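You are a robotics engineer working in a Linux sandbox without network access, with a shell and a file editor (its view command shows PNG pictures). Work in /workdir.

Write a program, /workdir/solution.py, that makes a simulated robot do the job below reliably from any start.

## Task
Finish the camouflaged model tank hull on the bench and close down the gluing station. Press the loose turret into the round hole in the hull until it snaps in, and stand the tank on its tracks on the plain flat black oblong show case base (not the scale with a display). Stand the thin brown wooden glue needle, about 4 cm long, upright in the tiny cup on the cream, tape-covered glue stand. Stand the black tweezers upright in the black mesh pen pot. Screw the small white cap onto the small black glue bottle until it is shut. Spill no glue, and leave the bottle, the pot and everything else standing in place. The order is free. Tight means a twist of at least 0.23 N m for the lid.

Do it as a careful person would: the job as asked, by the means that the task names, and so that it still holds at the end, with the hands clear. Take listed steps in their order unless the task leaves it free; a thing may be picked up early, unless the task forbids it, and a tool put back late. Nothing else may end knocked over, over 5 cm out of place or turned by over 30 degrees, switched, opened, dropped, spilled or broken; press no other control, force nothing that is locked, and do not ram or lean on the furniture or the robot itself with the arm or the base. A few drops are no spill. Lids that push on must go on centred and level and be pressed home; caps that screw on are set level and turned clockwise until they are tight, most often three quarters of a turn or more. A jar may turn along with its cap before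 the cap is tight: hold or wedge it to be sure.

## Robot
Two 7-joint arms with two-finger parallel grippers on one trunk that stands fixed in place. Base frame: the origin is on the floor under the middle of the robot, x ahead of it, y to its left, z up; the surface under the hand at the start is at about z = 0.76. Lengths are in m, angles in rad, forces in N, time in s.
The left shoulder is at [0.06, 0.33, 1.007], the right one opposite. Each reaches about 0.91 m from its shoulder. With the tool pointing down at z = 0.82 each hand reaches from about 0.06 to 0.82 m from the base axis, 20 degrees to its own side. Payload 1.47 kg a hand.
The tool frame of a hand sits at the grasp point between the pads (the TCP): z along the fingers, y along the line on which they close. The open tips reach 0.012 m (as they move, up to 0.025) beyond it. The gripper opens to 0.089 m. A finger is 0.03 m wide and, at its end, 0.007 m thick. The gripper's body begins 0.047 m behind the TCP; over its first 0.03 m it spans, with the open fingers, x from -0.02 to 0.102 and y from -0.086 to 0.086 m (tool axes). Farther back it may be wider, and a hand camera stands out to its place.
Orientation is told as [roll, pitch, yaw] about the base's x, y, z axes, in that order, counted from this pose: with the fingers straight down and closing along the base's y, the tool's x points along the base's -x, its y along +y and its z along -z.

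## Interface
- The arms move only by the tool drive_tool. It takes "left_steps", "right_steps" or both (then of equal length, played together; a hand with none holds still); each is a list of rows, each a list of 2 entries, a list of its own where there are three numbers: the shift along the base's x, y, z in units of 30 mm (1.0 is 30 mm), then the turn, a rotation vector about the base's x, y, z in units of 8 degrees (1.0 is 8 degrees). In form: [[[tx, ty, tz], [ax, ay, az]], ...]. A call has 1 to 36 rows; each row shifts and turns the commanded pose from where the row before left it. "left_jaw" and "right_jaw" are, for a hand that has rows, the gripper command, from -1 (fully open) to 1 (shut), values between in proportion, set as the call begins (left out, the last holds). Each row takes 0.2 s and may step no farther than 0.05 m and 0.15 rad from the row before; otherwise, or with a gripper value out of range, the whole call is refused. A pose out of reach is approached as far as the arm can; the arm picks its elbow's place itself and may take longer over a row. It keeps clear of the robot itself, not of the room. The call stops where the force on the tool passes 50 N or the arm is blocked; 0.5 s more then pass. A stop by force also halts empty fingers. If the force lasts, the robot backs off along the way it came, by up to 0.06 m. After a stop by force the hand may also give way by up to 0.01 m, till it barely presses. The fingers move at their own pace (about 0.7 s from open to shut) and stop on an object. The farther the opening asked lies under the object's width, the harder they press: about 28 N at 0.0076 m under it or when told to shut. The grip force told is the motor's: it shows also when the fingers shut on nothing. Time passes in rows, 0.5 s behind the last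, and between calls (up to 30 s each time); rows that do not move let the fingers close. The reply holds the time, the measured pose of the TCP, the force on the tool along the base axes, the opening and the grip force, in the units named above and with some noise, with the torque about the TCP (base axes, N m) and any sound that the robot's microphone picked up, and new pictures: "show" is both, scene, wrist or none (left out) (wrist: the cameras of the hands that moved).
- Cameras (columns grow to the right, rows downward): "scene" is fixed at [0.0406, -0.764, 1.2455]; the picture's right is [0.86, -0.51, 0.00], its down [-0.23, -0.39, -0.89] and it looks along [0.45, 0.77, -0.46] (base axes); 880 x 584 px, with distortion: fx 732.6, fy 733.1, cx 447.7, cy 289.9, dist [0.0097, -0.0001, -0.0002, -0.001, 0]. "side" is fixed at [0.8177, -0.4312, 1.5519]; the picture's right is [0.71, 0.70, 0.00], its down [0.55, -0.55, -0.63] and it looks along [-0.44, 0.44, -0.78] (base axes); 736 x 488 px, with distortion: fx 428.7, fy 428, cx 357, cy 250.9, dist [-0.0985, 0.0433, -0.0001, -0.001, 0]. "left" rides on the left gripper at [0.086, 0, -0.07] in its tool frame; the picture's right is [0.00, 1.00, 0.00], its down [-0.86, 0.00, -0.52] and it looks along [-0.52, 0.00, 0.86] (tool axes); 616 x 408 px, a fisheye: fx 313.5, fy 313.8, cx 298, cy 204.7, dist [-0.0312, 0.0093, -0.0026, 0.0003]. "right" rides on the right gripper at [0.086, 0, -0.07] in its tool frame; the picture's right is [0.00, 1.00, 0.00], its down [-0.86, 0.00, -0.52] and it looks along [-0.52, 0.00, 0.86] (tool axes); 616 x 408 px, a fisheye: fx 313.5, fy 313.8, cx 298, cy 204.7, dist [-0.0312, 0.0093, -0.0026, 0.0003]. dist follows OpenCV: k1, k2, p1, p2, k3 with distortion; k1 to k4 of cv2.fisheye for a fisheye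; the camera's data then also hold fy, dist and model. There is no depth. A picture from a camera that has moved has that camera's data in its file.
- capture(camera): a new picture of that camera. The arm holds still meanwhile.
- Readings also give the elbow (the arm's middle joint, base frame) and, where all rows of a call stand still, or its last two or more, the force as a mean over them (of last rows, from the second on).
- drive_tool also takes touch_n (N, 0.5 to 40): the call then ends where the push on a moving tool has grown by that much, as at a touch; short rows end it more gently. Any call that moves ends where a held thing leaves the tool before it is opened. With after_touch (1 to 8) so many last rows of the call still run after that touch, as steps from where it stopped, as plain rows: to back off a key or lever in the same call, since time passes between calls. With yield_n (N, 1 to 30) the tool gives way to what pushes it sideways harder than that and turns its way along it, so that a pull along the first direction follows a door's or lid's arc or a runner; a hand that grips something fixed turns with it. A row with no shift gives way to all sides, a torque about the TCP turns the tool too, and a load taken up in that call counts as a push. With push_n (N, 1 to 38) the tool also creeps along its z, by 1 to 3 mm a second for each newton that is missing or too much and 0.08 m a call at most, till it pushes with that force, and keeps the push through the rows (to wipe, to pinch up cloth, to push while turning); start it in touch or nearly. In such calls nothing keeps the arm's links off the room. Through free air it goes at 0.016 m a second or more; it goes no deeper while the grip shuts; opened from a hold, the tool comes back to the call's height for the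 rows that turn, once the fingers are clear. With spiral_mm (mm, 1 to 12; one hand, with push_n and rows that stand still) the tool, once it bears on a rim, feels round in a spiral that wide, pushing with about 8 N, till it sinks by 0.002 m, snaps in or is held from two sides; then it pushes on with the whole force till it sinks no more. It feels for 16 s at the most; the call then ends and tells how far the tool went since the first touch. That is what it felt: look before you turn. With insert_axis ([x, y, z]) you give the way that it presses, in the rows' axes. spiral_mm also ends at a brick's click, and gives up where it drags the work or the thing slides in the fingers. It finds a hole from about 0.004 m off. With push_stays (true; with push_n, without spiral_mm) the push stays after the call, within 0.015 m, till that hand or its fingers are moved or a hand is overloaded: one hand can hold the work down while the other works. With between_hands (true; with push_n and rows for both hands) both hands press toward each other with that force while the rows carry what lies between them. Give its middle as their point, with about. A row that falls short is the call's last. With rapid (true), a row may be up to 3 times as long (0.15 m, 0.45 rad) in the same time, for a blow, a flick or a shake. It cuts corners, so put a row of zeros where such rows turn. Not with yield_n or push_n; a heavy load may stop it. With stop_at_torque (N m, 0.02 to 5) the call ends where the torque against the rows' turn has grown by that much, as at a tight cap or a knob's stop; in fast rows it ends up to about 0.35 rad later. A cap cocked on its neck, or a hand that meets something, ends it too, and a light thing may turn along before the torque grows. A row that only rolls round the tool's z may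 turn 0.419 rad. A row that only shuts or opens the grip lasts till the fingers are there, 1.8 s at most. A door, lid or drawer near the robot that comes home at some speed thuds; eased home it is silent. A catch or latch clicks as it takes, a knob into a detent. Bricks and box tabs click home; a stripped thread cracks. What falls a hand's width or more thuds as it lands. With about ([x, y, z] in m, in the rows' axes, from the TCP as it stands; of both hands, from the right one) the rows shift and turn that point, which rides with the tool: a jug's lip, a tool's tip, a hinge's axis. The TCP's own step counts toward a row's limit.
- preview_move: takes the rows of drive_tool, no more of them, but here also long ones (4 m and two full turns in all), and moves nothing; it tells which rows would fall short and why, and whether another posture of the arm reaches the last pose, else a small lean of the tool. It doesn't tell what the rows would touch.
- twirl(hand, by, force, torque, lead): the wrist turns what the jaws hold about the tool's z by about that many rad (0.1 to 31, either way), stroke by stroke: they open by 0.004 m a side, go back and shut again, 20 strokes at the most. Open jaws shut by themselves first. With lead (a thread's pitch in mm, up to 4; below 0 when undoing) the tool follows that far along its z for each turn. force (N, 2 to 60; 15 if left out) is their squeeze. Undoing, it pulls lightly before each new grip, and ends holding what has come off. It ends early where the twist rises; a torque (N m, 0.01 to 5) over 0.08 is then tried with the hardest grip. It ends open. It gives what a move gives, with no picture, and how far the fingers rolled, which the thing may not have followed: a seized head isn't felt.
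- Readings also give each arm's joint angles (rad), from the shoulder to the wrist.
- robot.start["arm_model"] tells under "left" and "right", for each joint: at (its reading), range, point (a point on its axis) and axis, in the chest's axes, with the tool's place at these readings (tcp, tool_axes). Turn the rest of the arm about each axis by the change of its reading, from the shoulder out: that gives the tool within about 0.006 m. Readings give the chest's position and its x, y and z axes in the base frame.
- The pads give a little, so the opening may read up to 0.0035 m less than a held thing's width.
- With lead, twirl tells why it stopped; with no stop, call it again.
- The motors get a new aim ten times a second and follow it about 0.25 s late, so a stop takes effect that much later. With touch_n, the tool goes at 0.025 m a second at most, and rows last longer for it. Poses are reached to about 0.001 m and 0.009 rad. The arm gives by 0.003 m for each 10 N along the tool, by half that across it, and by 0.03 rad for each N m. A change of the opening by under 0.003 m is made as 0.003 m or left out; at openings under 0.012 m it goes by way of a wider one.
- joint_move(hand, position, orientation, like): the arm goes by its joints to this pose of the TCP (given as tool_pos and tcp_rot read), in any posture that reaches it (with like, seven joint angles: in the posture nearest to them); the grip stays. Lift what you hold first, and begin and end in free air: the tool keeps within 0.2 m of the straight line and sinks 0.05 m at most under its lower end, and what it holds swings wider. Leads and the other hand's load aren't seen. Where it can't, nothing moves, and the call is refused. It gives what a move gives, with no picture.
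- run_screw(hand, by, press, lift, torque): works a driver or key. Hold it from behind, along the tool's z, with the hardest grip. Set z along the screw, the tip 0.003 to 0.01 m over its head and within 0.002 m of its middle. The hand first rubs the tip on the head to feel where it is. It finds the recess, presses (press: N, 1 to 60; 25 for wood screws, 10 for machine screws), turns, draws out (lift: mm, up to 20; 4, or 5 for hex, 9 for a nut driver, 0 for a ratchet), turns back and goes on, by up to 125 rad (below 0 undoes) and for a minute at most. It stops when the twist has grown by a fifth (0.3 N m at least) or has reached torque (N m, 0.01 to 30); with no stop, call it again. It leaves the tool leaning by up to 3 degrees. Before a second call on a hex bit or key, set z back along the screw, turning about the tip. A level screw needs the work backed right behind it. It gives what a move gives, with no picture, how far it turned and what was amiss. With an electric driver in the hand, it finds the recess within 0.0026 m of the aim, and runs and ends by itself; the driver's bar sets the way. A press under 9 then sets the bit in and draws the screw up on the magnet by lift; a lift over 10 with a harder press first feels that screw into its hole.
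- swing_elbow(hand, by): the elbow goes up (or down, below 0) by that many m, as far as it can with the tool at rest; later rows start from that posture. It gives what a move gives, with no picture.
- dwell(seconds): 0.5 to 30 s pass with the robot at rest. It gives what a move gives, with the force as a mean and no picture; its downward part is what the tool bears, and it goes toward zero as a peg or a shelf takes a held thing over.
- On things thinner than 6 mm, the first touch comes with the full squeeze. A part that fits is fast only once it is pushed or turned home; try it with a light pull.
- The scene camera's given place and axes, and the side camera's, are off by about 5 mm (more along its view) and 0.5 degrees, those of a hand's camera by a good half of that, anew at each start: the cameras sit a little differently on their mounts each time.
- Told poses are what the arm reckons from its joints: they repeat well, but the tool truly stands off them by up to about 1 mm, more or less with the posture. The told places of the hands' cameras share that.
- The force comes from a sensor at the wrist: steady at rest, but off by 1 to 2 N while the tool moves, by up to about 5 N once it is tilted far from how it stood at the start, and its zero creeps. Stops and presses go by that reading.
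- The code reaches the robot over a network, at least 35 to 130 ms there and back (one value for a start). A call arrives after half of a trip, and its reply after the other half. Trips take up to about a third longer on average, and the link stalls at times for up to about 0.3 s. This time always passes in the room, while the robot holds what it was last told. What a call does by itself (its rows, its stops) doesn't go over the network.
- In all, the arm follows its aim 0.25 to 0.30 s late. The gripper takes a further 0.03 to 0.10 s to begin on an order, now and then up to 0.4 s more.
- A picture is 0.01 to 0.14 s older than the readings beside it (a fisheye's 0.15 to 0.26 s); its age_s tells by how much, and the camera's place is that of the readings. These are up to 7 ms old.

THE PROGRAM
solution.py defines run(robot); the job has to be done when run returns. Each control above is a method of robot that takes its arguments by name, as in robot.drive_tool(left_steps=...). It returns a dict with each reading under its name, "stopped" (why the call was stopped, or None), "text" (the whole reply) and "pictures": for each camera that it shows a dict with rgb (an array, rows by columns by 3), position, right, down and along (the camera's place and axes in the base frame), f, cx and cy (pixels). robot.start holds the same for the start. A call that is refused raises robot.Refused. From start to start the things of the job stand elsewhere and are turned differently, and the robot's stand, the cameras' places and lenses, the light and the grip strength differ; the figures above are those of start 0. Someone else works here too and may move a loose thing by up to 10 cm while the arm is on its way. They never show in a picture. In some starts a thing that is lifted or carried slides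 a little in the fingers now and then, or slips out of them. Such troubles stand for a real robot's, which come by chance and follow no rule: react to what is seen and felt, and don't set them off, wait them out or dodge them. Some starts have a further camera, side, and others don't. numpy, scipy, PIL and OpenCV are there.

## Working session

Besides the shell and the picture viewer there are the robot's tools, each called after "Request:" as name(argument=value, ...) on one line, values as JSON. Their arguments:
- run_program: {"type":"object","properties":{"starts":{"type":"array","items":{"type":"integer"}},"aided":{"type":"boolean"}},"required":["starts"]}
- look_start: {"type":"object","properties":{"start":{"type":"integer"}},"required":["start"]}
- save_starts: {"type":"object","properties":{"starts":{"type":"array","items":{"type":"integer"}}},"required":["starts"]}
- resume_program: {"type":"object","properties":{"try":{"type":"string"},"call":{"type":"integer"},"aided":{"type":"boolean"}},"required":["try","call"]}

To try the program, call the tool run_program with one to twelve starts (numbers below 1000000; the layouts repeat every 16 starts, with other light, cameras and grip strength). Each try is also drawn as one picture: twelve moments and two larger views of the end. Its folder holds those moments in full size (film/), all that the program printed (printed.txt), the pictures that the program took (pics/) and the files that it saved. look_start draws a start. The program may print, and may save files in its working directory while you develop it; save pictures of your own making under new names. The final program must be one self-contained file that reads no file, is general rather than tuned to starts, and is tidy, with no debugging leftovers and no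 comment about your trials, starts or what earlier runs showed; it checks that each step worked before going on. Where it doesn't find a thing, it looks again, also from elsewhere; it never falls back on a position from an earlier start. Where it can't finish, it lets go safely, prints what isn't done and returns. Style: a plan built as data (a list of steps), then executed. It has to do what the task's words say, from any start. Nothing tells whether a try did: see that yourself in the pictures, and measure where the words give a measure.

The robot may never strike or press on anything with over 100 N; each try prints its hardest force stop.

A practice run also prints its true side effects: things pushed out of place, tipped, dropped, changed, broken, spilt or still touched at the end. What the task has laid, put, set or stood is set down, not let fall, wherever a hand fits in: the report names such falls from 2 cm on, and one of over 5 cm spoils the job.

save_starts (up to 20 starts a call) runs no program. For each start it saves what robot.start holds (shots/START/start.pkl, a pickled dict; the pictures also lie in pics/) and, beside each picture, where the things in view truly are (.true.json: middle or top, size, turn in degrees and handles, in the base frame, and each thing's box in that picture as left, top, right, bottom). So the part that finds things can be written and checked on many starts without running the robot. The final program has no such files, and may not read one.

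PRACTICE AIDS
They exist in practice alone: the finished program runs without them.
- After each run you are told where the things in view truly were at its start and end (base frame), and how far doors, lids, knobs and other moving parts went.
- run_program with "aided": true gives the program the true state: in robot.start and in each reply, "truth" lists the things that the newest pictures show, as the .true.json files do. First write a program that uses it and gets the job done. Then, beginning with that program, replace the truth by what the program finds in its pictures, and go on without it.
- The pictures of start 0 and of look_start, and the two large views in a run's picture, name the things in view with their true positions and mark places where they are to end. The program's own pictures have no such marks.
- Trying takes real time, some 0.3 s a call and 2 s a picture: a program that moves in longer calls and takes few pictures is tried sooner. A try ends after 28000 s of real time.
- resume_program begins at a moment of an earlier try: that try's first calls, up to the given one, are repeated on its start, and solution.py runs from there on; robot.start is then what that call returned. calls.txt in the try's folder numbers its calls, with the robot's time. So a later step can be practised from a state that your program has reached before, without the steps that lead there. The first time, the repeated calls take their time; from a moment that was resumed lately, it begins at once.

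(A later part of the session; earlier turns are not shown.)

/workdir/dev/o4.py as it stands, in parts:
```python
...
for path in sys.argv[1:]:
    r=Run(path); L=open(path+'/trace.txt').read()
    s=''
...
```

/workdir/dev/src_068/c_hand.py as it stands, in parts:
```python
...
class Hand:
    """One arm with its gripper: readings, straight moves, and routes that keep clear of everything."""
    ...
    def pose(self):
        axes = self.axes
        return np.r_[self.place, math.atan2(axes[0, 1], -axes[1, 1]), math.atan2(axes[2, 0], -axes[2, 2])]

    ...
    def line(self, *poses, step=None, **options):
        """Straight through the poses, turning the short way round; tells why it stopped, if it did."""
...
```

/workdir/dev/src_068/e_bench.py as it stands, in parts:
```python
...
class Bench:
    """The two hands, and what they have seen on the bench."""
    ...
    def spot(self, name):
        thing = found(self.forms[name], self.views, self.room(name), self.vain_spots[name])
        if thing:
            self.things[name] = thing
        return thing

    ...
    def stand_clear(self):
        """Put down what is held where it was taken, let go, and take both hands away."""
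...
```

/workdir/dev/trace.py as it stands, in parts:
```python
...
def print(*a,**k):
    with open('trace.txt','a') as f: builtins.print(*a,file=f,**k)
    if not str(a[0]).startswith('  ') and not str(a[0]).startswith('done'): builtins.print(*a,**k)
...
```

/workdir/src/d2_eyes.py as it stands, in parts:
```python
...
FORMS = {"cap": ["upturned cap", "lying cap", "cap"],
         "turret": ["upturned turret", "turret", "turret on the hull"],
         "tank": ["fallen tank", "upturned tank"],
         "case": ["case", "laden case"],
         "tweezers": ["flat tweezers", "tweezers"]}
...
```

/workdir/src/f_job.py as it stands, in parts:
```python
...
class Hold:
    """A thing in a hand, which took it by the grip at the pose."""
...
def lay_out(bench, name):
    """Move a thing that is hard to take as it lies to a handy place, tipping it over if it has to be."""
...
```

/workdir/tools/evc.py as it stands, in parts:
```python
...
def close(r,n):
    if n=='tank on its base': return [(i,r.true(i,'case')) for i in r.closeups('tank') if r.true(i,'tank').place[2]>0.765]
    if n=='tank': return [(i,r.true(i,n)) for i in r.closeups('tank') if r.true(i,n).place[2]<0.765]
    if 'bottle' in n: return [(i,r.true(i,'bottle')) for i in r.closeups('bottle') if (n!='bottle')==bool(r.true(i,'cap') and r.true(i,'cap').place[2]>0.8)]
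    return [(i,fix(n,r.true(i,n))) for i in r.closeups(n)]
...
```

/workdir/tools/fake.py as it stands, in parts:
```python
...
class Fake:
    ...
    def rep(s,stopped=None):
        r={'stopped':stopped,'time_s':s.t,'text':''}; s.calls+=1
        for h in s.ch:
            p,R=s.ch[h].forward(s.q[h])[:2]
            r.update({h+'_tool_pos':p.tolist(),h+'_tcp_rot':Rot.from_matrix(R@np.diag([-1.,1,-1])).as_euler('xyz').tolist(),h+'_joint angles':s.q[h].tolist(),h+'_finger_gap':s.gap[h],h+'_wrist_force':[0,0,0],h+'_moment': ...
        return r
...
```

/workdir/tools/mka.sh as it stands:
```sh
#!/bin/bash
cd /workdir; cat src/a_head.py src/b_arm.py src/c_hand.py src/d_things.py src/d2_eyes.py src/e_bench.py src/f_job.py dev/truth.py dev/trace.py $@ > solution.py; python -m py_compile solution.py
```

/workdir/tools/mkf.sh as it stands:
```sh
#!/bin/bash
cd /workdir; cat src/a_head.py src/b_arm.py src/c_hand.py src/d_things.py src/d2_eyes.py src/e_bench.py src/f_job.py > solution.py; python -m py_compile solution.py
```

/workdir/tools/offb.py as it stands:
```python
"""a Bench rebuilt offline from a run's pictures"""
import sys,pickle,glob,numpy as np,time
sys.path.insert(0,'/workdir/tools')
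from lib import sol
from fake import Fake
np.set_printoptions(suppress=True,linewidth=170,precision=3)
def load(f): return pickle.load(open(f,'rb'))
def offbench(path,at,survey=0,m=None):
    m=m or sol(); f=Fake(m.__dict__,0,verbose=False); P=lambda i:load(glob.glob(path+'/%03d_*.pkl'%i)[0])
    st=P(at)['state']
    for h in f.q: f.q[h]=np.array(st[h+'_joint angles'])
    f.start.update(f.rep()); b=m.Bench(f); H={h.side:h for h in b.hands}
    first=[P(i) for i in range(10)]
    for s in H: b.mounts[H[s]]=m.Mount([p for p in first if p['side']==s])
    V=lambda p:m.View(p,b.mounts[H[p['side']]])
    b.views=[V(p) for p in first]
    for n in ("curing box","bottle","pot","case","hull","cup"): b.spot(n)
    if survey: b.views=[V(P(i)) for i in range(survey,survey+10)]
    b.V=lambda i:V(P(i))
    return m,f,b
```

```bash
cd /workdir; export OMP_NUM_THREADS=1; tools/mka.sh; cat tools/fake.py | head -90; cat tools/lib.py; cat tools/fakeall.sh
```

```text
import pickle,sys,json,glob,copy,numpy as np
from scipy.spatial.transform import Rotation as Rot
class Fake:
    class Refused(Exception): pass
    def __init__(s,G,start,verbose=True):
        s.G=G; s.start=pickle.load(open(f'shots/{start}/start.pkl','rb')); s.v=verbose
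        T={}
        for f in glob.glob(f'shots/{start}/pics/*.true.json'):
            for t in json.load(open(f))['things']: T[t['name'],'top' in t]=t
        s.start['truth']=list(T.values())
        s.ch={h:G['Chain'](s.start['arm_model'][h],s.start['chest position']) for h in('left','right')}
        s.q={h:np.array(s.start[h+'_joint angles']) for h in s.ch}; s.gap={h:0.0888 for h in s.ch}; s.t=0; s.calls=0; s.log=[]
    def rep(s,stopped=None):
        r={'stopped':stopped,'time_s':s.t,'text':''}; s.calls+=1
        for h in s.ch:
            p,R=s.ch[h].forward(s.q[h])[:2]
            r.update({h+'_tool_pos':p.tolist(),h+'_tcp_rot':Rot.from_matrix(R@np.diag([-1.,1,-1])).as_euler('xyz').tolist(),h+'_joint angles':s.q[h].tolist(),h+'_finger_gap':s.gap[h],h+'_wrist_force':[0,0,0],h+'_moment':[0,0,0]})
        return r
    def drive_tool(s,**k):
        for h in s.ch:
            if h+'_jaw' in k: s.gap[h]=0.0444*(1-k[h+'_jaw'])
            if h+'_steps' in k:
                p,R=s.ch[h].forward(s.q[h])[:2]; path=[]; ab=np.array(k.get('about',[0.,0,0]))
                for a,b in k[h+'_steps']:
                    assert np.linalg.norm(a)*0.03<=0.05 and np.linalg.norm(b)*np.radians(8)<=0.15,(a,b)
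                    D=Rot.from_rotvec(np.array(b)*np.radians(8)).as_matrix(); p=p+np.array(a)*0.03+ab-D@ab; ab=D@ab; R=D@R
                    path.append([*p,np.arctan2(R[0,1],-R[1,1]),np.arctan2(R[2,0],-R[2,2])])
                tr,miss=s.ch[h].follow(s.q[h],np.array(path+path[-1:]*2)); s.q[h]=tr[-1]; s.t+=0.2*len(path)+0.6
                if s.v and len(path)>3: print('   drive',h,len(path),np.round(path[-1],3),np.round(tr[-1],2),'leeway',s.ch[h].leeway(tr).min().round(2))
        return s.rep('touch' if 'touch_n' in k and False else None)
    def joint_move(s,hand,position,orientation,like):
        s.q[hand]=np.array(like); s.t+=2; s.log.append((hand,like))
        if s.v: print('   jmove',hand,np.round(position,3),np.round(like,2))
        return s.rep()
    def preview_move(s,**k):
        assert len(list(k.values())[0])<=36; return {}
    def dwell(s,seconds): return s.rep()
    def capture(s,camera): return {'pictures':{camera:{}},'truth':[]}
if __name__=='__main__':
    import os; G={'__name__':'sol'}; import types; m=types.ModuleType('sol'); sys.modules['sol']=m; G=m.__dict__; exec(compile(open('solution.py').read(),'solution.py','exec'),G)
    f=Fake(G,int(sys.argv[1])); os.makedirs('/tmp/fk',exist_ok=True); os.chdir('/tmp/fk'); G['run'](f)
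import sys,types,pickle,numpy as np
sys.path.insert(0,'/workdir/tools'); sys.path.insert(0,'/workdir/dev')
def sol(path='/workdir/solution.py'):
    m=types.ModuleType('sol'); sys.modules['sol']=m; exec(compile(open(path).read(),path,'exec'),m.__dict__); return m
#!/bin/bash
cd /workdir; export OMP_NUM_THREADS=1; python tools/fake2.py 0 1 2 3 4 5 6 7 > /tmp/fa.txt 2>&1 &
python tools/fake2.py 8 9 10 11 12 13 14 15 > /tmp/fb.txt 2>&1; wait; grep -h "START\|setback\|not done\|Error" /tmp/fa.txt /tmp/fb.txt
```

```bash
cd /workdir; export OMP_NUM_THREADS=1; cat tools/fake2.py; cat > dev/o5.py <<'E'
import sys,os; sys.path.insert(0,'/workdir/tools')
from offb import *
m,f,b=offbench('/workdir/runs/068_start70',50,survey=41)
os.makedirs('/tmp/fk',exist_ok=True); os.chdir('/tmp/fk'); open('trace.txt','w').close()
del b.things['hull']; b.forms['tank']=m.FORMS['tank']
t0=b.spot('tank'); print(t0)
b.close_view=b.V(43)
m.Bench.close_look=lambda self,hand,name: self.things[name]
m.Hand.picture=lambda self:None
g0=m.Hand.set_gap
def sg(self,gap): g0(self,gap or 0.05)
m.Hand.set_gap=sg
def touch(self,pose,force=3.0,step=0.002):
    self.line(pose); print('touch',np.round(self.pose,3)); return True
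m.Hand.touch=touch
r0=m.Hold.laid
import dataclasses
q0={k:v.copy() for k,v in f.q.items()}
for ang in (None,0,90,180):
  for pl in (None,(0.36,0.14)):
    if ang is None and pl: continue
    f.q={k:v.copy() for k,v in q0.items()}; b.hands[0].readings.update(f.rep())
    for h in b.hands: h.hold=None; h.aim=None
    t=dataclasses.replace(t0,angle=t0.angle if ang is None else np.radians(ang),place=t0.place if not pl else np.array([*pl,0.76]))
    b.things['tank']=t; print('---',t); t1=time.time()
    try:
        for k in range(3):
            m.lay_out(b,'tank'); h=min(b.hands,key=lambda h:h.place[2]); print('  ->',b.things['tank'],h.side,round(np.degrees(h.pose[4])),round(time.time()-t1)); tipped=h.pose[4]<-0.7; b.stand_clear()
            if tipped: break
    except m.Setback as e: print('setback',e)
E
timeout 550 python3 dev/o5.py
```

```text
"""kinematic dry run of the aided program"""
import sys,os,time,pickle,glob,json,numpy as np
sys.path.insert(0,'/workdir/tools')
from lib import sol
from fake import Fake
def run(start):
    m=sol(); f=Fake(m.__dict__,start,verbose=False); T={t['name']+('' if 'centre' in t else '^'):t for t in f.start['truth']}
    cup=np.array(T['glue cup^']['top'])
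    T.setdefault('lid',dict(name='lid',centre=list(cup+[0.149,-0.179,-0.011]),yaw=0,tilt=0,foot_top_z=[0.76,0.776]))
    T.setdefault('model turret',dict(name='model turret',centre=list(cup+[0.254,0.308,-0.006]),yaw=-89,tilt=0,foot_top_z=[0.764,0.782]))
    T.setdefault('curing box',dict(name='curing box',centre=list(cup+[0.219,-0.389,0.033]),yaw=-89,tilt=0))
    f.capture=lambda camera:{'pictures':{camera:{}},'truth':list(T.values())}
    d0=f.drive_tool; W={0.033:0.0172,0.042:0.035,0.046:0.035,0.02:0.002,0.0125:0.0035,0.0115:0.0035,0.04:0.0265,0.028:0.0172,0.0252:0.0172,0.072:0.05}
    def drive(**k):
        old=dict(f.gap); r=d0(**k)
        for h in('left','right'):
            if k.get(h+'_jaw')==1: f.gap[h]=r[h+'_finger_gap']=W.get(round(old[h],4),0)
        if "touch_n" in k and len(k.get("left_steps") or k["right_steps"])<36: r["stopped"]="touch"
        if 'push_n' in k: r['heard']='snap'
        return r
    f.drive_tool=drive
    c=[0]
    def twist(h,a): c[0]+=1; return 0.3*(c[0]%3!=1)
    m.twist=twist; m.SHOOT=False
    m.Mount=lambda p:None; m.View=lambda p,q:type("V",(),{"sample":lambda s,c,pts,spots,*a:np.zeros((len(spots),len(pts)))})()
    m.found=lambda n,v,r,x:m.replace(m.true_ref(T,n[0]),form=n[0])
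    m.located=lambda n,v,e:e
    m.bareness=lambda v:(lambda p:0*p[...,0]+0.06)
    def peck(hand,pose,play,depth,home=None): hand.go(pose); hand.touch(m.moved(pose,-m.UP*(depth+0.005)))
    m.peck=peck
    def lift(h): return -1.2 if h.hold else 0
    m.Hand.lift=lift
    os.makedirs('/tmp/fk',exist_ok=True); cwd=os.getcwd(); os.chdir('/tmp/fk'); t=time.process_time()
    try: m.run(f)
    finally: os.chdir(cwd)
    print('START',start,'cpu %.0f'%(time.process_time()-t),'calls',f.calls,'jmoves',len(f.log),'time %.0f'%f.t)
for s in sys.argv[1:]: run(int(s))
Thing(place=array([0.528, 0.171, 0.76 ]), angle=-1.9823554111717492, form='upturned tank')
--- Thing(place=array([0.528, 0.171, 0.76 ]), angle=-1.9823554111717492, form='upturned tank')
touch [0.515 0.141 0.786 1.159 1.152]
touch [ 0.377  0.143  0.822  2.73  -0.838]
  -> Thing(place=array([0.36, 0.15, 0.76]), angle=np.float64(2.73003356921294), form='upturned tank') right -48 2
--- Thing(place=array([0.528, 0.171, 0.76 ]), angle=np.float64(0.0), form='upturned tank')
touch [0.528 0.171 0.784 0.    0.   ]
touch [0.36  0.15  0.775 0.    0.   ]
  -> Thing(place=array([0.36, 0.15, 0.76]), angle=np.float64(4.440892098500626e-16), form='upturned tank') left 0 2
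touch [ 0.393  0.15   0.786 -3.142  1.152]
touch [ 0.378  0.15   0.822 -3.142 -0.838]
  -> Thing(place=array([0.36, 0.15, 0.76]), angle=np.float64(-3.1415926535897913), form='upturned tank') left -48 5
--- Thing(place=array([0.36, 0.14, 0.76]), angle=np.float64(0.0), form='upturned tank')
touch [0.393 0.14  0.786 3.142 1.152]
touch [ 0.352  0.15   0.822 -0.    -0.838]
  -> Thing(place=array([0.37, 0.15, 0.76]), angle=np.float64(-1.2246467991473532e-16), form='upturned tank') left -48 2
--- Thing(place=array([0.528, 0.171, 0.76 ]), angle=np.float64(1.5707963267948966), form='upturned tank')
touch [ 0.528  0.204  0.786 -1.571  1.152]
touch [ 0.342  0.15   0.822  0.    -0.838]
  -> Thing(place=array([0.36, 0.15, 0.76]), angle=np.float64(5.66553889764798e-16), form='upturned tank') left -48 2
--- Thing(place=array([0.36, 0.14, 0.76]), angle=np.float64(1.5707963267948966), form='upturned tank')
touch [ 0.36   0.14   0.784 -1.571  0.   ]
touch [0.37  0.15  0.775 0.    0.   ]
  -> Thing(place=array([0.37, 0.15, 0.76]), angle=np.float64(3.141592653589794), form='upturned tank') left 0 2
touch [ 0.337  0.15   0.786 -0.     1.152]
touch [ 0.352  0.15   0.822 -0.    -0.838]
  -> Thing(place=array([0.37, 0.15, 0.76]), angle=np.float64(-2.874759790899446e-16), form='upturned tank') right -48 4
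--- Thing(place=array([0.528, 0.171, 0.76 ]), angle=np.float64(3.141592653589793), form='upturned tank')
touch [0.495 0.171 0.786 0.    1.152]
touch [ 0.342  0.15   0.822  0.    -0.838]
  -> Thing(place=array([0.36, 0.15, 0.76]), angle=np.float64(8.456318004396514e-16), form='upturned tank') right -48 3
--- Thing(place=array([0.36, 0.14, 0.76]), angle=np.float64(3.141592653589793), form='upturned tank')
touch [ 0.327  0.14   0.786 -0.     1.152]
touch [ 0.352  0.15   0.822 -0.    -0.838]
  -> Thing(place=array([0.37, 0.15, 0.76]), angle=np.float64(-1.2246467991473532e-16), form='upturned tank') right -48 2
```

```bash
cd /workdir; export OMP_NUM_THREADS=1; sed -i 's/0.072:0.05/0.078:0.05/' tools/fake2.py; sed 's/m.located=lambda n,v,e:e/m.located=lambda n,v,e:m.replace(e,form="fallen tank") if e.form=="tank" and PR[0] else e; PR=[0]; pt=m.PLAN[6].do; m.PLAN[6].do=lambda b:(PR.__setitem__(0,1),pt(b))[1]/' tools/fake2.py > tools/fake3.py; rm -f /tmp/fk/trace.txt; timeout 500 python tools/fake3.py 0 3 6 9 13 2>&1 | tail -20; tail -14 /tmp/fk/trace.txt | cut -c1-150; cat src/a_head.py src/b_arm.py
```

```text
START 0 cpu 39 calls 200 jmoves 15 time 359
START 3 cpu 31 calls 194 jmoves 12 time 356
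START 6 cpu 36 calls 198 jmoves 16 time 363
START 9 cpu 36 calls 200 jmoves 17 time 362
START 13 cpu 25 calls 225 jmoves 37 time 389
   STOPPED drive_tool touch [0.394  0.1455 0.7842] [-90.   0.] t 359
   touch True [0.394  0.1455 0.7842] [-90.   0.] aim z 0.7842 F [0 0 0] gap 0.078
   shut left 0.05 [0.394  0.1455 0.7892] [-90.   0.] F [0 0 0]
   reach ('case',) left [0.306  0.272  0.8222] [-166.    0.] -> [0.306  0.272  0.8012] [-166.    0.] cost 0.1 cpu 0.1 t 364
   STOPPED drive_tool touch [0.306  0.272  0.7862] [-166.    0.] t 369
   touch True [0.306  0.272  0.7862] [-166.    0.] aim z 0.7862 F [0 0 0] gap 0.05
   shut left 0.0 [0.306  0.272  0.8542] [-166.   -0.] F [0 0 0]
   STOPPED drive_tool touch [0.306  0.272  0.8192] [-166.   -0.] t 377
   touch True [0.306  0.272  0.8192] [-166.   -0.] aim z 0.8192 F [0 0 0] gap 0.0
   heard snap t 380
   press [0.306  0.272  0.8192] [-166.    0.] F [0 0 0]
   reach () left [0.344  0.272  0.8521] [180.  31.] ->  cost 0.0 cpu 0.2 t 384
done: stand the tank on the show case base
   reach () left [0.3  0.44 1.12] [225.  31.] ->  cost 0.0 cpu 0.1 t 389
"""Finish the model tank and close down the gluing station.

A tool pose is the array (x, y, z, heading, tilt).  The jaws always close along a level line.  The
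heading is the compass direction of the hand's camera side; the tilt is 0 with the fingers straight
down and grows as the camera side rises.  Lengths are in m, angles in rad.
"""
import math
import warnings
from contextlib import suppress
from dataclasses import dataclass, replace
from functools import lru_cache

import cv2
import numpy as np
from scipy import ndimage
from scipy.optimize import least_squares
from scipy.spatial.transform import Rotation

BENCH = 0.76            # height of the bench top
CLUTTER = 0.779         # only the fingers go below this height
AIRY = 1.0              # height at which an arm may change its posture
WIDE_OPEN = 0.0888
DEG = math.pi / 180
UP = np.array([0.0, 0.0, 1.0])


class Setback(Exception):
    """A step did not work; the message says how that showed."""


class Slip(Setback):
    """A thing has left the fingers."""


class OutOfReach(Setback):
    """There is no way to a place."""


class Missing(Setback):
    """The things with these names could not be found."""

    def __str__(self):
        return "nowhere to be seen: " + ", ".join(self.args)


# ------------------------------------------------------------------------------------- geometry

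def norm(v, **kw):
    return np.linalg.norm(v, axis=-1, **kw)


def wrap(angle):
    return (angle + math.pi) % math.tau - math.pi


def compass(angle):
    """Level unit vector(s) at the angle from the base's x."""
    angle = np.asarray(angle, float)
    return np.stack([np.cos(angle), np.sin(angle), 0 * angle], -1)


def bearing(v):
    return math.atan2(v[1], v[0])


def circle(count):
    return np.arange(count) * math.tau / count


def level(p, z):
    return np.array([p[0], p[1], z])


def turn(axis, angle):
    """Rotation matrices about the coordinate axis with this index."""
    angle = np.asarray(angle, float)
    i, j = (axis + 1) % 3, (axis + 2) % 3
    m = np.zeros(angle.shape + (3, 3))
    m[..., axis, axis] = 1
    m[..., i, i] = m[..., j, j] = np.cos(angle)
    m[..., j, i] = np.sin(angle)
    m[..., i, j] = -m[..., j, i]
    return m


def tool_axes(pose):
    return turn(2, pose[..., 3]) @ turn(1, -pose[..., 4]) * [1, -1, -1]


def pose_for(point, heading, tilt=0.0, spot=(0.0, 0.0, 0.0)):
    """The pose that brings a spot, given in tool axes, to the point."""
    pose = np.array([*point, heading, tilt], float)
    pose[:3] -= tool_axes(pose) @ spot
    return pose


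def moved(pose, shift):
    return pose + np.r_[shift, 0, 0]


def raised(pose, height):
    return moved(pose, UP * max(height - pose[2], 0))


def between(keys, count):
    """The keys (next to last axis) joined by straight lines of so many steps each."""
    keys = np.asarray(keys, float)
    share = np.arange(1, count + 1)[:, None] / count
    legs = keys[..., :-1, None, :] + share * np.diff(keys, axis=-2)[..., None, :]
    return np.concatenate([keys[..., :1, :], legs.reshape(*keys.shape[:-2], -1, keys.shape[-1])], -2)


def oblong(length, width, start=None):
    """Corners of a rectangle along x, centred unless its start is given."""
    x = -length / 2 if start is None else start
    return np.array([[x, -width / 2], [x + length, -width / 2], [x + length, width / 2], [x, width / 2]])


def disc(radius, count=24):
    return radius * compass(circle(count))[:, :2]


# ------------------------------------------------------------------------------ arms and the room

FINGERS, BODY, LINKS = slice(0, 46), slice(46, 66), slice(66, 74)     # the balls round a whole arm


def tip_reach(gap):
    """How far the fingertips stand out beyond the TCP at this opening."""
    return float(np.interp(gap, [0, 0.011, 0.022, 0.045, 0.067, WIDE_OPEN],
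                           [0.0244, 0.025, 0.0253, 0.0236, 0.0195, 0.0124]))


def hand_balls(gap):
    """Balls (x, y, z, radius; tool axes) that cover the fingers, and those of the rest of the hand."""
    tip, y = tip_reach(gap), gap / 2
    fingers = [(x, y + 0.0035, tip - inward, 0.0035)
               for x in (-0.012, -0.004, 0.004, 0.012) for inward in (0.0035, 0.013, 0.025, 0.037)]
    fingers += [(x, y + 0.008, tip - inward, 0.005) for x in (-0.004, 0.004) for inward in (0.012, 0.024, 0.036)]
    fingers += [(0, y + 0.014, tip - 0.05, 0.012)]
    body = [(0, 0.04 + 0.41 * gap, -0.04 - 0.3 * gap, 0.013), (0, 0.02 + 0.25 * gap, -0.045, 0.014),
            (0, 0.032, -0.067, 0.023), (0, 0.011, -0.067, 0.023), (0, 0.024, -0.1, 0.03), (0, 0.014, -0.135, 0.039)]
    fingers, body = (np.vstack([part, np.multiply(part, [1, -1, 1, 1])]) for part in (fingers, body))
    back = [(-0.037, 0, -0.099, 0.022), (-0.036, 0, -0.112, 0.021), (-0.015, 0, -0.08, 0.022)]
    camera = [(0.09, 0, -0.08, 0.019), (0.07, 0, -0.097, 0.01), (0.05, 0, -0.111, 0.01)]
    flange = [(0, 0, -0.18, 0.05), (0, 0, -0.23, 0.05)]
    return fingers, np.vstack([body, back, camera, flange])


def carried(balls, place, axes):
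    """Tool-frame balls in the base frame, for any array of tool places and axes."""
    centres = place[..., None, :] + balls[:, :3] @ np.swapaxes(axes, -1, -2)
    return np.concatenate([centres, np.broadcast_to(balls[:, 3:], centres.shape[:-1] + (1,))], -1)


def ball_gap(a, b):
    """Least distance between two sets of balls (next to last axis)."""
    a, b = a.astype(np.float32), b.astype(np.float32)
    apart = a[..., :3] @ np.swapaxes(-2 * b[..., :3], -1, -2)
    apart += (a[..., :3] ** 2).sum(-1)[..., :, None]
    apart += (b[..., :3] ** 2).sum(-1)[..., None, :] + 1e-6
    np.sqrt(apart, out=apart)
    apart -= a[..., :, None, 3]
    apart -= b[..., None, :, 3]
    return apart.reshape(*apart.shape[:-2], apart.shape[-2] * apart.shape[-1]).min(-1)


class Chain:
    """Kinematics of one arm; every method takes whole arrays of postures."""

    UPPER = np.array([0.0525, 0, 0.293])
    FORE = np.array([-0.0775, 0, 0.3425])
    HAND = np.array([-0.076, 0, 0.2468])
    FLIP = np.diag([-1.0, -1.0, 1.0])

    def __init__(self, model, chest):
        self.shoulder = np.add(model["point"][0], chest)
        self.limits = np.array(model["range"])
        self.limits[3, 0] = 0.48                # the arm is stretched straight at 0.4
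        self.sign = np.ones(7)
        self.sign[::2] = np.sign(model["axis"][0][2])

    def forward(self, q):
        """Place and axes of the tool, the elbow, the wrist, and the axes of the seven links."""
        links, axes = [], np.eye(3)
        for joint in range(7):
            axes = axes @ turn(2 - joint % 2, q[..., joint] * self.sign[joint])
            links.append(axes)
        elbow = self.shoulder + links[2] @ self.UPPER
        wrist = elbow + links[3] @ self.FORE
        return wrist + links[5] @ self.HAND, axes @ self.FLIP, elbow, wrist, links

    def postures(self, pose):
        """All postures that reach the pose, on a grid of angles of the last joint."""
        q7 = np.linspace(*self.limits[6], 240)
        r6 = tool_axes(pose) @ self.FLIP @ turn(2, -q7)
        span = pose[:3] - r6 @ self.HAND - self.shoulder
        length = norm(span, keepdims=True)
        a, b = norm(self.UPPER), norm(self.FORE)
        found = []
        with np.errstate(invalid="ignore", divide="ignore"):
            q4 = (np.arccos((length[:, 0] ** 2 - a * a - b * b) / (2 * a * b))
                  + math.atan2(*self.UPPER[::2]) - math.atan2(*self.FORE[::2]))
            bend = turn(1, q4)
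            u, u3 = span / length, (self.UPPER + bend @ self.FORE) / length
            v3 = np.cross([0, 1, 0], u3)
            along = (u * r6[:, :, 1]).sum(1, keepdims=True)
            across = r6[:, :, 1] - along * u
            size = norm(across, keepdims=True)
            cos = -((bend[:, :, 2] * u3).sum(1) / (bend[:, :, 2] * v3).sum(1))[:, None] * along / size
            for side in (1, -1):
                v = (cos * across + side * np.sqrt(1 - cos ** 2) * np.cross(u, across)) / size
                r3 = np.stack([u, v, np.cross(u, v)], 2) @ np.stack([u3, v3, np.cross(u3, v3)], 1)
                rest = np.swapaxes(r3 @ bend, 1, 2) @ r6
                q5, q6 = np.arctan2(-rest[:, 0, 1], rest[:, 1, 1]), np.arctan2(-rest[:, 2, 0], rest[:, 2, 2])
                for k in (1, -1):
                    found.append(np.c_[np.arctan2(k * r3[:, 1, 2], k * r3[:, 0, 2]), k * np.arccos(r3[:, 2, 2]),
                                       np.arctan2(k * r3[:, 2, 1], -k * r3[:, 2, 0]), q4, q5, q6, q7])
            q = np.vstack(found) * self.sign
            return q[self.leeway(q).min(1) > 0.15]

    def good_postures(self, pose, count):
        """The most relaxed postures at the pose, unlike each other."""
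        q, chosen = self.postures(pose), []
        q = q[np.argsort(self.strain(q))]
        while len(q) and len(chosen) < count:
            chosen.append(q[0])
            q = q[norm(q - q[0]) > 1.0]
        return chosen

    def leeway(self, q):
        return np.minimum(q - self.limits[:, 0], self.limits[:, 1] - q)

    def strain(self, q):
        """How awkward a posture is: joints near their limits, a low elbow, twisted arms."""
        low_elbow = self.shoulder[2] + 0.3 - self.forward(q)[2][..., 2]
        return (12 * (np.clip(0.45 - self.leeway(q), 0, None) ** 2).sum(-1) + 2 * low_elbow
                + 0.05 * q[..., 2] ** 2 + 0.02 * q[..., 4] ** 2)

    def follow(self, q, path):
        """The postures through which the robot's least-motion control takes q along the paths."""
        goal_axes, trail, miss = tool_axes(path), [], 0
        for step in range(path.shape[-2]):
            for _ in range(3):
                place, axes, elbow, wrist, links = self.forward(q)
                pivots = np.stack([self.shoulder + 0 * place] * 3 + [elbow, wrist, wrist, place], -2)
                spins = np.stack([link[..., 2 - j % 2] for j, link in enumerate(links)], -2) * self.sign[:, None]
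                rates = np.concatenate([np.cross(spins, place[..., None, :] - pivots), spins], -1)
                twist = np.cross(axes, goal_axes[..., step, :, :], axis=-2).sum(-1) / 2
                error = np.concatenate([path[..., step, :3] - place, twist], -1)
                square = np.swapaxes(rates, -1, -2) @ rates + 1e-5 * np.eye(6)
                q = q + (rates @ np.linalg.solve(square, error[..., None]))[..., 0]
            trail.append(q)
            miss = np.maximum(miss, norm(error[..., :3]))
        return np.stack(trail, -2), miss

    def link_balls(self, q):
        """Balls round the upper arm (three), the forearm (three) and the wrist (two)."""
        _, _, elbow, wrist, links = self.forward(q)
        knee = elbow + links[3][..., 0] * self.FORE[0]
        centres = [*(self.shoulder + share * (elbow - self.shoulder) for share in (0, 0.5, 1)),
                   *(knee + share * (wrist - knee) for share in (0.2, 0.45, 0.75)),
                   wrist, wrist + links[5][..., 0] * self.HAND[0]]
        radii = np.broadcast_to([0.075, 0.075, 0.075, 0.06, 0.055, 0.055, 0.06, 0.05], elbow.shape[:-1] + (8,))
        return np.concatenate([np.stack(centres, -2), radii[..., None]], -1)


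class Room:
    """What stands on the bench, as outlines with heights, for measuring clearances."""

    CELL, CORNER, CELLS = 0.002, np.array([-0.1, -0.9]), (600, 900)

    def __init__(self, blocks):
        cells = {}
        for outline, top in blocks:
            corners = np.round((outline - self.CORNER)[:, ::-1] / self.CELL).astype(np.int32)
            cells.setdefault(top, []).append(corners.tobytes())
        self.layers = [(np.float32(top), self.distances(*outlines)) for top, outlines in cells.items()]

    @staticmethod
    @lru_cache(32)
    def distances(*outlines):
        """For each cell, the square of the level distance to the nearest of the outlines."""
        free = np.ones(Room.CELLS, np.uint8)
        for outline in outlines:
            cv2.fillPoly(free, [np.frombuffer(outline, np.int32).reshape(-1, 2)], 0)
        return (cv2.distanceTransform(free, cv2.DIST_L2, 5).ravel() * np.float32(Room.CELL)) ** 2

    def clearance(self, balls, floor=-1.0):
        cell = np.clip(np.round((balls[..., :2] - self.CORNER) / self.CELL).astype(int), 0, np.subtract(self.CELLS, 1))
        cell, z = cell[..., 0] * self.CELLS[1] + cell[..., 1], balls[..., 2].astype(np.float32)
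        square = np.full_like(z, np.inf)
        for top, aside in self.layers:
            np.minimum(square, aside[cell] + np.maximum(z - top, 0) ** 2, out=square)
        return (np.minimum(np.sqrt(square), z - floor) - balls[..., 3]).min(-1)
```

```bash
cd /workdir; tools/mkf.sh; awk 'length>120' solution.py; wc -l solution.py; python3 -m pyflakes solution.py 2>/dev/null; grep -n "open(\|pickle\|truth" solution.py; cp -r src dev/src_070; cp solution.py dev/solution_070.py
```

```text
1823 solution.py
```

Request:
run_program(starts=[74,75,76,77,78,79,80,81,82,83,84,85])

```text
start 74: the program ran to its end; ended at 661 s after 424 calls; force stops 0; side effects: none; picture: runs/070_start74/film.png
truly, at the start (base frame, m): model tank hull middle [0.331, 0.148, 0.771], turned 165.0 degrees; case top [0.316, 0.278, 0.772], turned -92.0 degrees; glue needle middle [0.273, 0.175, 0.762], turned -90.0 degrees; glue cup top [0.331, 0.009, 0.779], turned -90.0 degrees; black tweezers middle [0.227, -0.072, 0.764], turned 82.0 degrees; pen pot top [0.654, -0.178, 0.764], turned -148.0 degrees; lens glue bottle middle [0.528, -0.121, 0.796], turned 156.0 degrees; curing box power switch middle [0.495, -0.315, 0.866], turned to 8.0 degrees (shut 8.0, open -8.0); lid middle [0.48, -0.17, 0.768], turned -90.0 degrees; used foil sheet middle [0.36, -0.162, 0.76], its own corners [[0.309, -0.143, 0.76], [0.323, -0.201, 0.76], [0.41, -0.181, 0.76], [0.397, -0.122, 0.76]], 100% lying open; holographic foil sheet middle [0.345, -0.091, 0.76], its own corners [[0.282, -0.065, 0.76], [0.299, -0.142, 0.765], [0.408, -0.118, 0.76], [0.391, -0.04, 0.76]], 100% lying open; clear backing film middle [0.288, -0.146, 0.76], its own corners [[0.271, -0.124, 0.76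], [0.284, -0.173, 0.76], [0.305, -0.167, 0.76], [0.292, -0.119, 0.76]], 100% lying open; model road wheel middle [0.384, -0.03, 0.766], turned 83.0 degrees; curing box middle [0.55, -0.38, 0.812], turned -90.0 degrees; model hatch middle [0.37, -0.029, 0.765], turned 3.0 degrees; model hatch middle [0.375, -0.021, 0.765], turned -7.0 degrees
truly, at the end (base frame, m): model tank hull middle [0.322, 0.277, 0.783], turned -92.0 degrees; case top [0.318, 0.277, 0.772], turned -92.0 degrees; glue needle middle [0.329, 0.01, 0.795], turned 103.0 degrees; glue cup top [0.331, 0.009, 0.779], turned -90.0 degrees; black tweezers middle [0.659, -0.206, 0.833], turned 76.0 degrees; pen pot top [0.654, -0.178, 0.764], turned -147.0 degrees; lens glue bottle middle [0.532, -0.118, 0.796], turned 146.0 degrees; curing box start button middle [0.495, -0.44, 0.867], slid to -0.0 (shut 0.0, open 0.004); curing box power switch middle [0.495, -0.315, 0.866], turned to 8.0 degrees (shut 8.0, open -8.0); nearly empty bag of model parts middle [0.325, 0.404, 0.765]; model turret middle [0.292, 0.279, 0.796], turned -93.0 degrees; curing box cord middle [0.367, -0.574, 0.775]; curing box middle [0.55, -0.38, 0.812], turned -90.0 degrees; show case middle [0.318, 0.277, 0.766], turned -92.0 degrees; dusting brush middle [0.462, 0.395, 0.765], turned -86.0 degrees; curing box drawer middle [0.499, -0.38, 0.782], slid to 0.0 (shut 0.0, open 0.15)
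truly, parts that move: curing box power switch turns from 8 (shut) to -8 (open) degrees: 8 at the start, 8 to 8 on the way, 8 at the end; curing box start button slides from 0 (shut) to 4 (open) mm: -0 at the start, -0 to -0 on the way, -0 at the end; zero button slides from 0 (shut) to 4 (open) mm: -0 at the start, -0 to -0 on the way, -0 at the end; count button slides from 0 (shut) to 5 (open) mm: -0 at the start, -0 to -0 on the way, -0 at the end; curing box drawer slides from 0 (shut) to 150 (open) mm: 0 at the start, 0 to 0 on the way, 0 at the end; fume fan switch turns from 8 (shut) to -8 (open) degrees: 8 at the start, 8 to 8 on the way, 8 at the end; fan rotor turns from 0 (shut) to 360 (open) degrees: 0 at the start, 0 to 0 on the way, 0 at the end; black tweezers leaf turns from 0 (shut) to 2 (open) degrees: -0 at the start, -0 to 1.9 on the way, -0 at the end
done: set the cap on the bottle
done: screw the cap tight
done: stand the tweezers in the pen pot
done: stand the needle in the glue cup
done: set the turret into the hull
done: press the turret home
setback, stand the tank on the show case base: the tank slipped out of the fingers
setback, stand the tank on the show case base: no tank on its base is to be seen
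done: stand the tank on the show case base

start 75: the program ran to its end; ended at 525 s after 307 calls; force stops 0; side effects: none; picture: runs/070_start75/film.png
truly, at the start (base frame, m): model tank hull middle [0.33, 0.09, 0.771], turned 14.0 degrees; case top [0.254, 0.244, 0.772], turned -95.0 degrees; glue needle middle [0.273, 0.125, 0.762], turned -90.0 degrees; glue cup top [0.331, -0.041, 0.779], turned -90.0 degrees; black tweezers middle [0.242, -0.299, 0.764], turned -58.0 degrees; pen pot top [0.637, -0.231, 0.764], turned 59.0 degrees; lens glue bottle middle [0.25, -0.127, 0.796], turned 81.0 degrees; curing box power switch middle [0.495, -0.365, 0.866], turned to 8.0 degrees (shut 8.0, open -8.0); lid middle [0.48, -0.22, 0.768], turned -90.0 degrees; used foil sheet middle [0.36, -0.212, 0.76], its own corners [[0.309, -0.193, 0.76], [0.323, -0.251, 0.76], [0.41, -0.231, 0.76], [0.397, -0.172, 0.76]], 100% lying open; pen pot middle [0.637, -0.231, 0.809], turned 59.0 degrees; curing box middle [0.55, -0.43, 0.812], turned -90.0 degrees; holographic foil sheet middle [0.345, -0.141, 0.76], its own corners [[0.282, -0.115, 0.76], [0.299, -0.192, 0.765], [0.408, -0.168, 0.76], [0.391, -0.09, 0.76]], 100% lying open; model road wheel middle [0.384, -0.08, 0.766], turned 83.0 degrees; curing box start button middle [0.495, -0.49, 0.867], slid to -0.0 (shut 0.0, open 0.004); model hatch middle [0.37, -0.079, 0.765], turned 3.0 degrees
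truly, at the end (base frame, m): model tank hull middle [0.262, 0.244, 0.783], turned -95.0 degrees; case top [0.254, 0.244, 0.772], turned -95.0 degrees; glue cup top [0.331, -0.041, 0.779], turned -90.0 degrees; black tweezers middle [0.614, -0.216, 0.833], turned -30.0 degrees; pen pot top [0.636, -0.231, 0.764], turned 59.0 degrees; lens glue bottle middle [0.25, -0.123, 0.796], turned 75.0 degrees; curing box start button middle [0.495, -0.49, 0.867], slid to -0.0 (shut 0.0, open 0.004); curing box power switch middle [0.495, -0.365, 0.866], turned to 8.0 degrees (shut 8.0, open -8.0); nearly empty bag of model parts middle [0.325, 0.354, 0.765]; model turret middle [0.232, 0.248, 0.796], turned -97.0 degrees; curing box middle [0.55, -0.43, 0.812], turned -90.0 degrees; curing box drawer middle [0.499, -0.43, 0.782], slid to 0.0 (shut 0.0, open 0.15); curing box cord middle [0.367, -0.624, 0.775]; dusting brush middle [0.462, 0.345, 0.765], turned -86.0 degrees; show case middle [0.254, 0.244, 0.766], turned -95.0 degrees; inspection card middle [0.49, 0.52, 0.76], turned -97.0 degrees
truly, parts that move: curing box power switch turns from 8 (shut) to -8 (open) degrees: 8 at the start, 8 to 8 on the way, 8 at the end; curing box start button slides from 0 (shut) to 4 (open) mm: -0 at the start, -0 to -0 on the way, -0 at the end; zero button slides from 0 (shut) to 4 (open) mm: -0 at the start, -0 to -0 on the way, -0 at the end; count button slides from 0 (shut) to 5 (open) mm: -0 at the start, -0 to -0 on the way, -0 at the end; black tweezers leaf turns from 0 (shut) to 2 (open) degrees: -0 at the start, -0 to -0 on the way, -0 at the end; curing box drawer slides from 0 (shut) to 150 (open) mm: 0 at the start, 0 to 0 on the way, 0 at the end; fume fan switch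 turns from 8 (shut) to -8 (open) degrees: 8 at the start, 8 to 8 on the way, 8 at the end; fan rotor turns from 0 (shut) to 360 (open) degrees: 0 at the start, 0 to 0 on the way, 0 at the end
done: set the cap on the bottle
done: screw the cap tight
done: stand the tweezers in the pen pot
done: stand the needle in the glue cup
done: set the turret into the hull
done: press the turret home
done: stand the tank on the show case base

start 76: the program ran to its end; ended at 542 s after 321 calls; force stops 0; side effects: none; picture: runs/070_start76/film.png
truly, at the start (base frame, m): model tank hull middle [0.346, 0.051, 0.771], turned -95.0 degrees; case top [0.35, 0.203, 0.772], turned -178.0 degrees; glue needle middle [0.273, 0.125, 0.762], turned -90.0 degrees; glue cup top [0.331, -0.041, 0.779], turned -90.0 degrees; black tweezers middle [0.225, -0.147, 0.764], turned 126.0 degrees; pen pot top [0.636, -0.247, 0.764], turned -118.0 degrees; lens glue bottle middle [0.615, -0.161, 0.796], turned 134.0 degrees; curing box power switch middle [0.495, -0.365, 0.866], turned to 8.0 degrees (shut 8.0, open -8.0); lid middle [0.48, -0.22, 0.768], turned -90.0 degrees; used foil sheet middle [0.36, -0.212, 0.76], its own corners [[0.309, -0.193, 0.76], [0.323, -0.251, 0.76], [0.41, -0.231, 0.76], [0.397, -0.172, 0.76]], 100% lying open; holographic foil sheet middle [0.345, -0.141, 0.76], its own corners [[0.282, -0.115, 0.76], [0.299, -0.192, 0.765], [0.408, -0.168, 0.76], [0.391, -0.09, 0.76]], 100% lying open; show case middle [0.35, 0.203, 0.766], turned -178.0 degrees; clear backing film middle [0.288, -0.196, 0.76], its own corners [[0.271, -0.174, 0.76], [0.284, -0.223, 0.76], [0.305, -0.217, 0.76], [0.292, -0.169, 0.76]], 100% lying open; model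 road wheel middle [0.384, -0.08, 0.766], turned 83.0 degrees; model stowage box middle [0.405, 0.03, 0.761], turned 20.0 degrees; small parts tin middle [0.38, -0.066, 0.769], turned -90.0 degrees
truly, at the end (base frame, m): model tank hull middle [0.352, 0.206, 0.783], turned 0.0 degrees; case top [0.35, 0.203, 0.772], turned -178.0 degrees; glue needle middle [0.329, -0.041, 0.795], turned -84.0 degrees; glue cup top [0.331, -0.041, 0.779], turned -90.0 degrees; black tweezers middle [0.652, -0.268, 0.832], turned 120.0 degrees; pen pot top [0.636, -0.247, 0.764], turned -118.0 degrees; lens glue bottle middle [0.62, -0.161, 0.796], turned 125.0 degrees; curing box start button middle [0.495, -0.49, 0.867], slid to -0.0 (shut 0.0, open 0.004); curing box power switch middle [0.495, -0.365, 0.866], turned to 8.0 degrees (shut 8.0, open -8.0); nearly empty bag of model parts middle [0.325, 0.354, 0.765]; curing box middle [0.55, -0.43, 0.812], turned -90.0 degrees; curing box drawer middle [0.499, -0.43, 0.782], slid to 0.0 (shut 0.0, open 0.15); curing box cord middle [0.367, -0.624, 0.775]; model turret middle [0.352, 0.176, 0.796], turned -1.0 degrees; dusting brush middle [0.462, 0.345, 0.765], turned -86.0 degrees; inspection card middle [0.49, 0.52, 0.76], turned -97.0 degrees
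truly, parts that move: curing box power switch turns from 8 (shut) to -8 (open) degrees: 8 at the start, 8 to 8 on the way, 8 at the end; curing box start button slides from 0 (shut) to 4 (open) mm: -0 at the start, -0 to -0 on the way, -0 at the end; zero button slides from 0 (shut) to 4 (open) mm: -0 at the start, -0 to -0 on the way, -0 at the end; count button slides from 0 (shut) to 5 (open) mm: -0 at the start, -0 to -0 on the way, -0 at the end; curing box drawer slides from 0 (shut) to 150 (open) mm: 0 at the start, 0 to 0 on the way, 0 at the end; fume fan switch turns from 8 (shut) to -8 (open) degrees: 8 at the start, 8 to 8 on the way, 8 at the end; fan rotor turns from 0 (shut) to 360 (open) degrees: 0 at the start, 0 to 0 on the way, 0 at the end; black tweezers leaf turns from 0 (shut) to 2 (open) degrees: -0 at the start, -0 to -0 on the way, -0 at the end
done: set the cap on the bottle
done: screw the cap tight
done: stand the tweezers in the pen pot
done: stand the needle in the glue cup
done: set the turret into the hull
done: press the turret home
done: stand the tank on the show case base

start 77: the program ran to its end; ended at 533 s after 318 calls; force stops 0; side effects: none; picture: runs/070_start77/film.png
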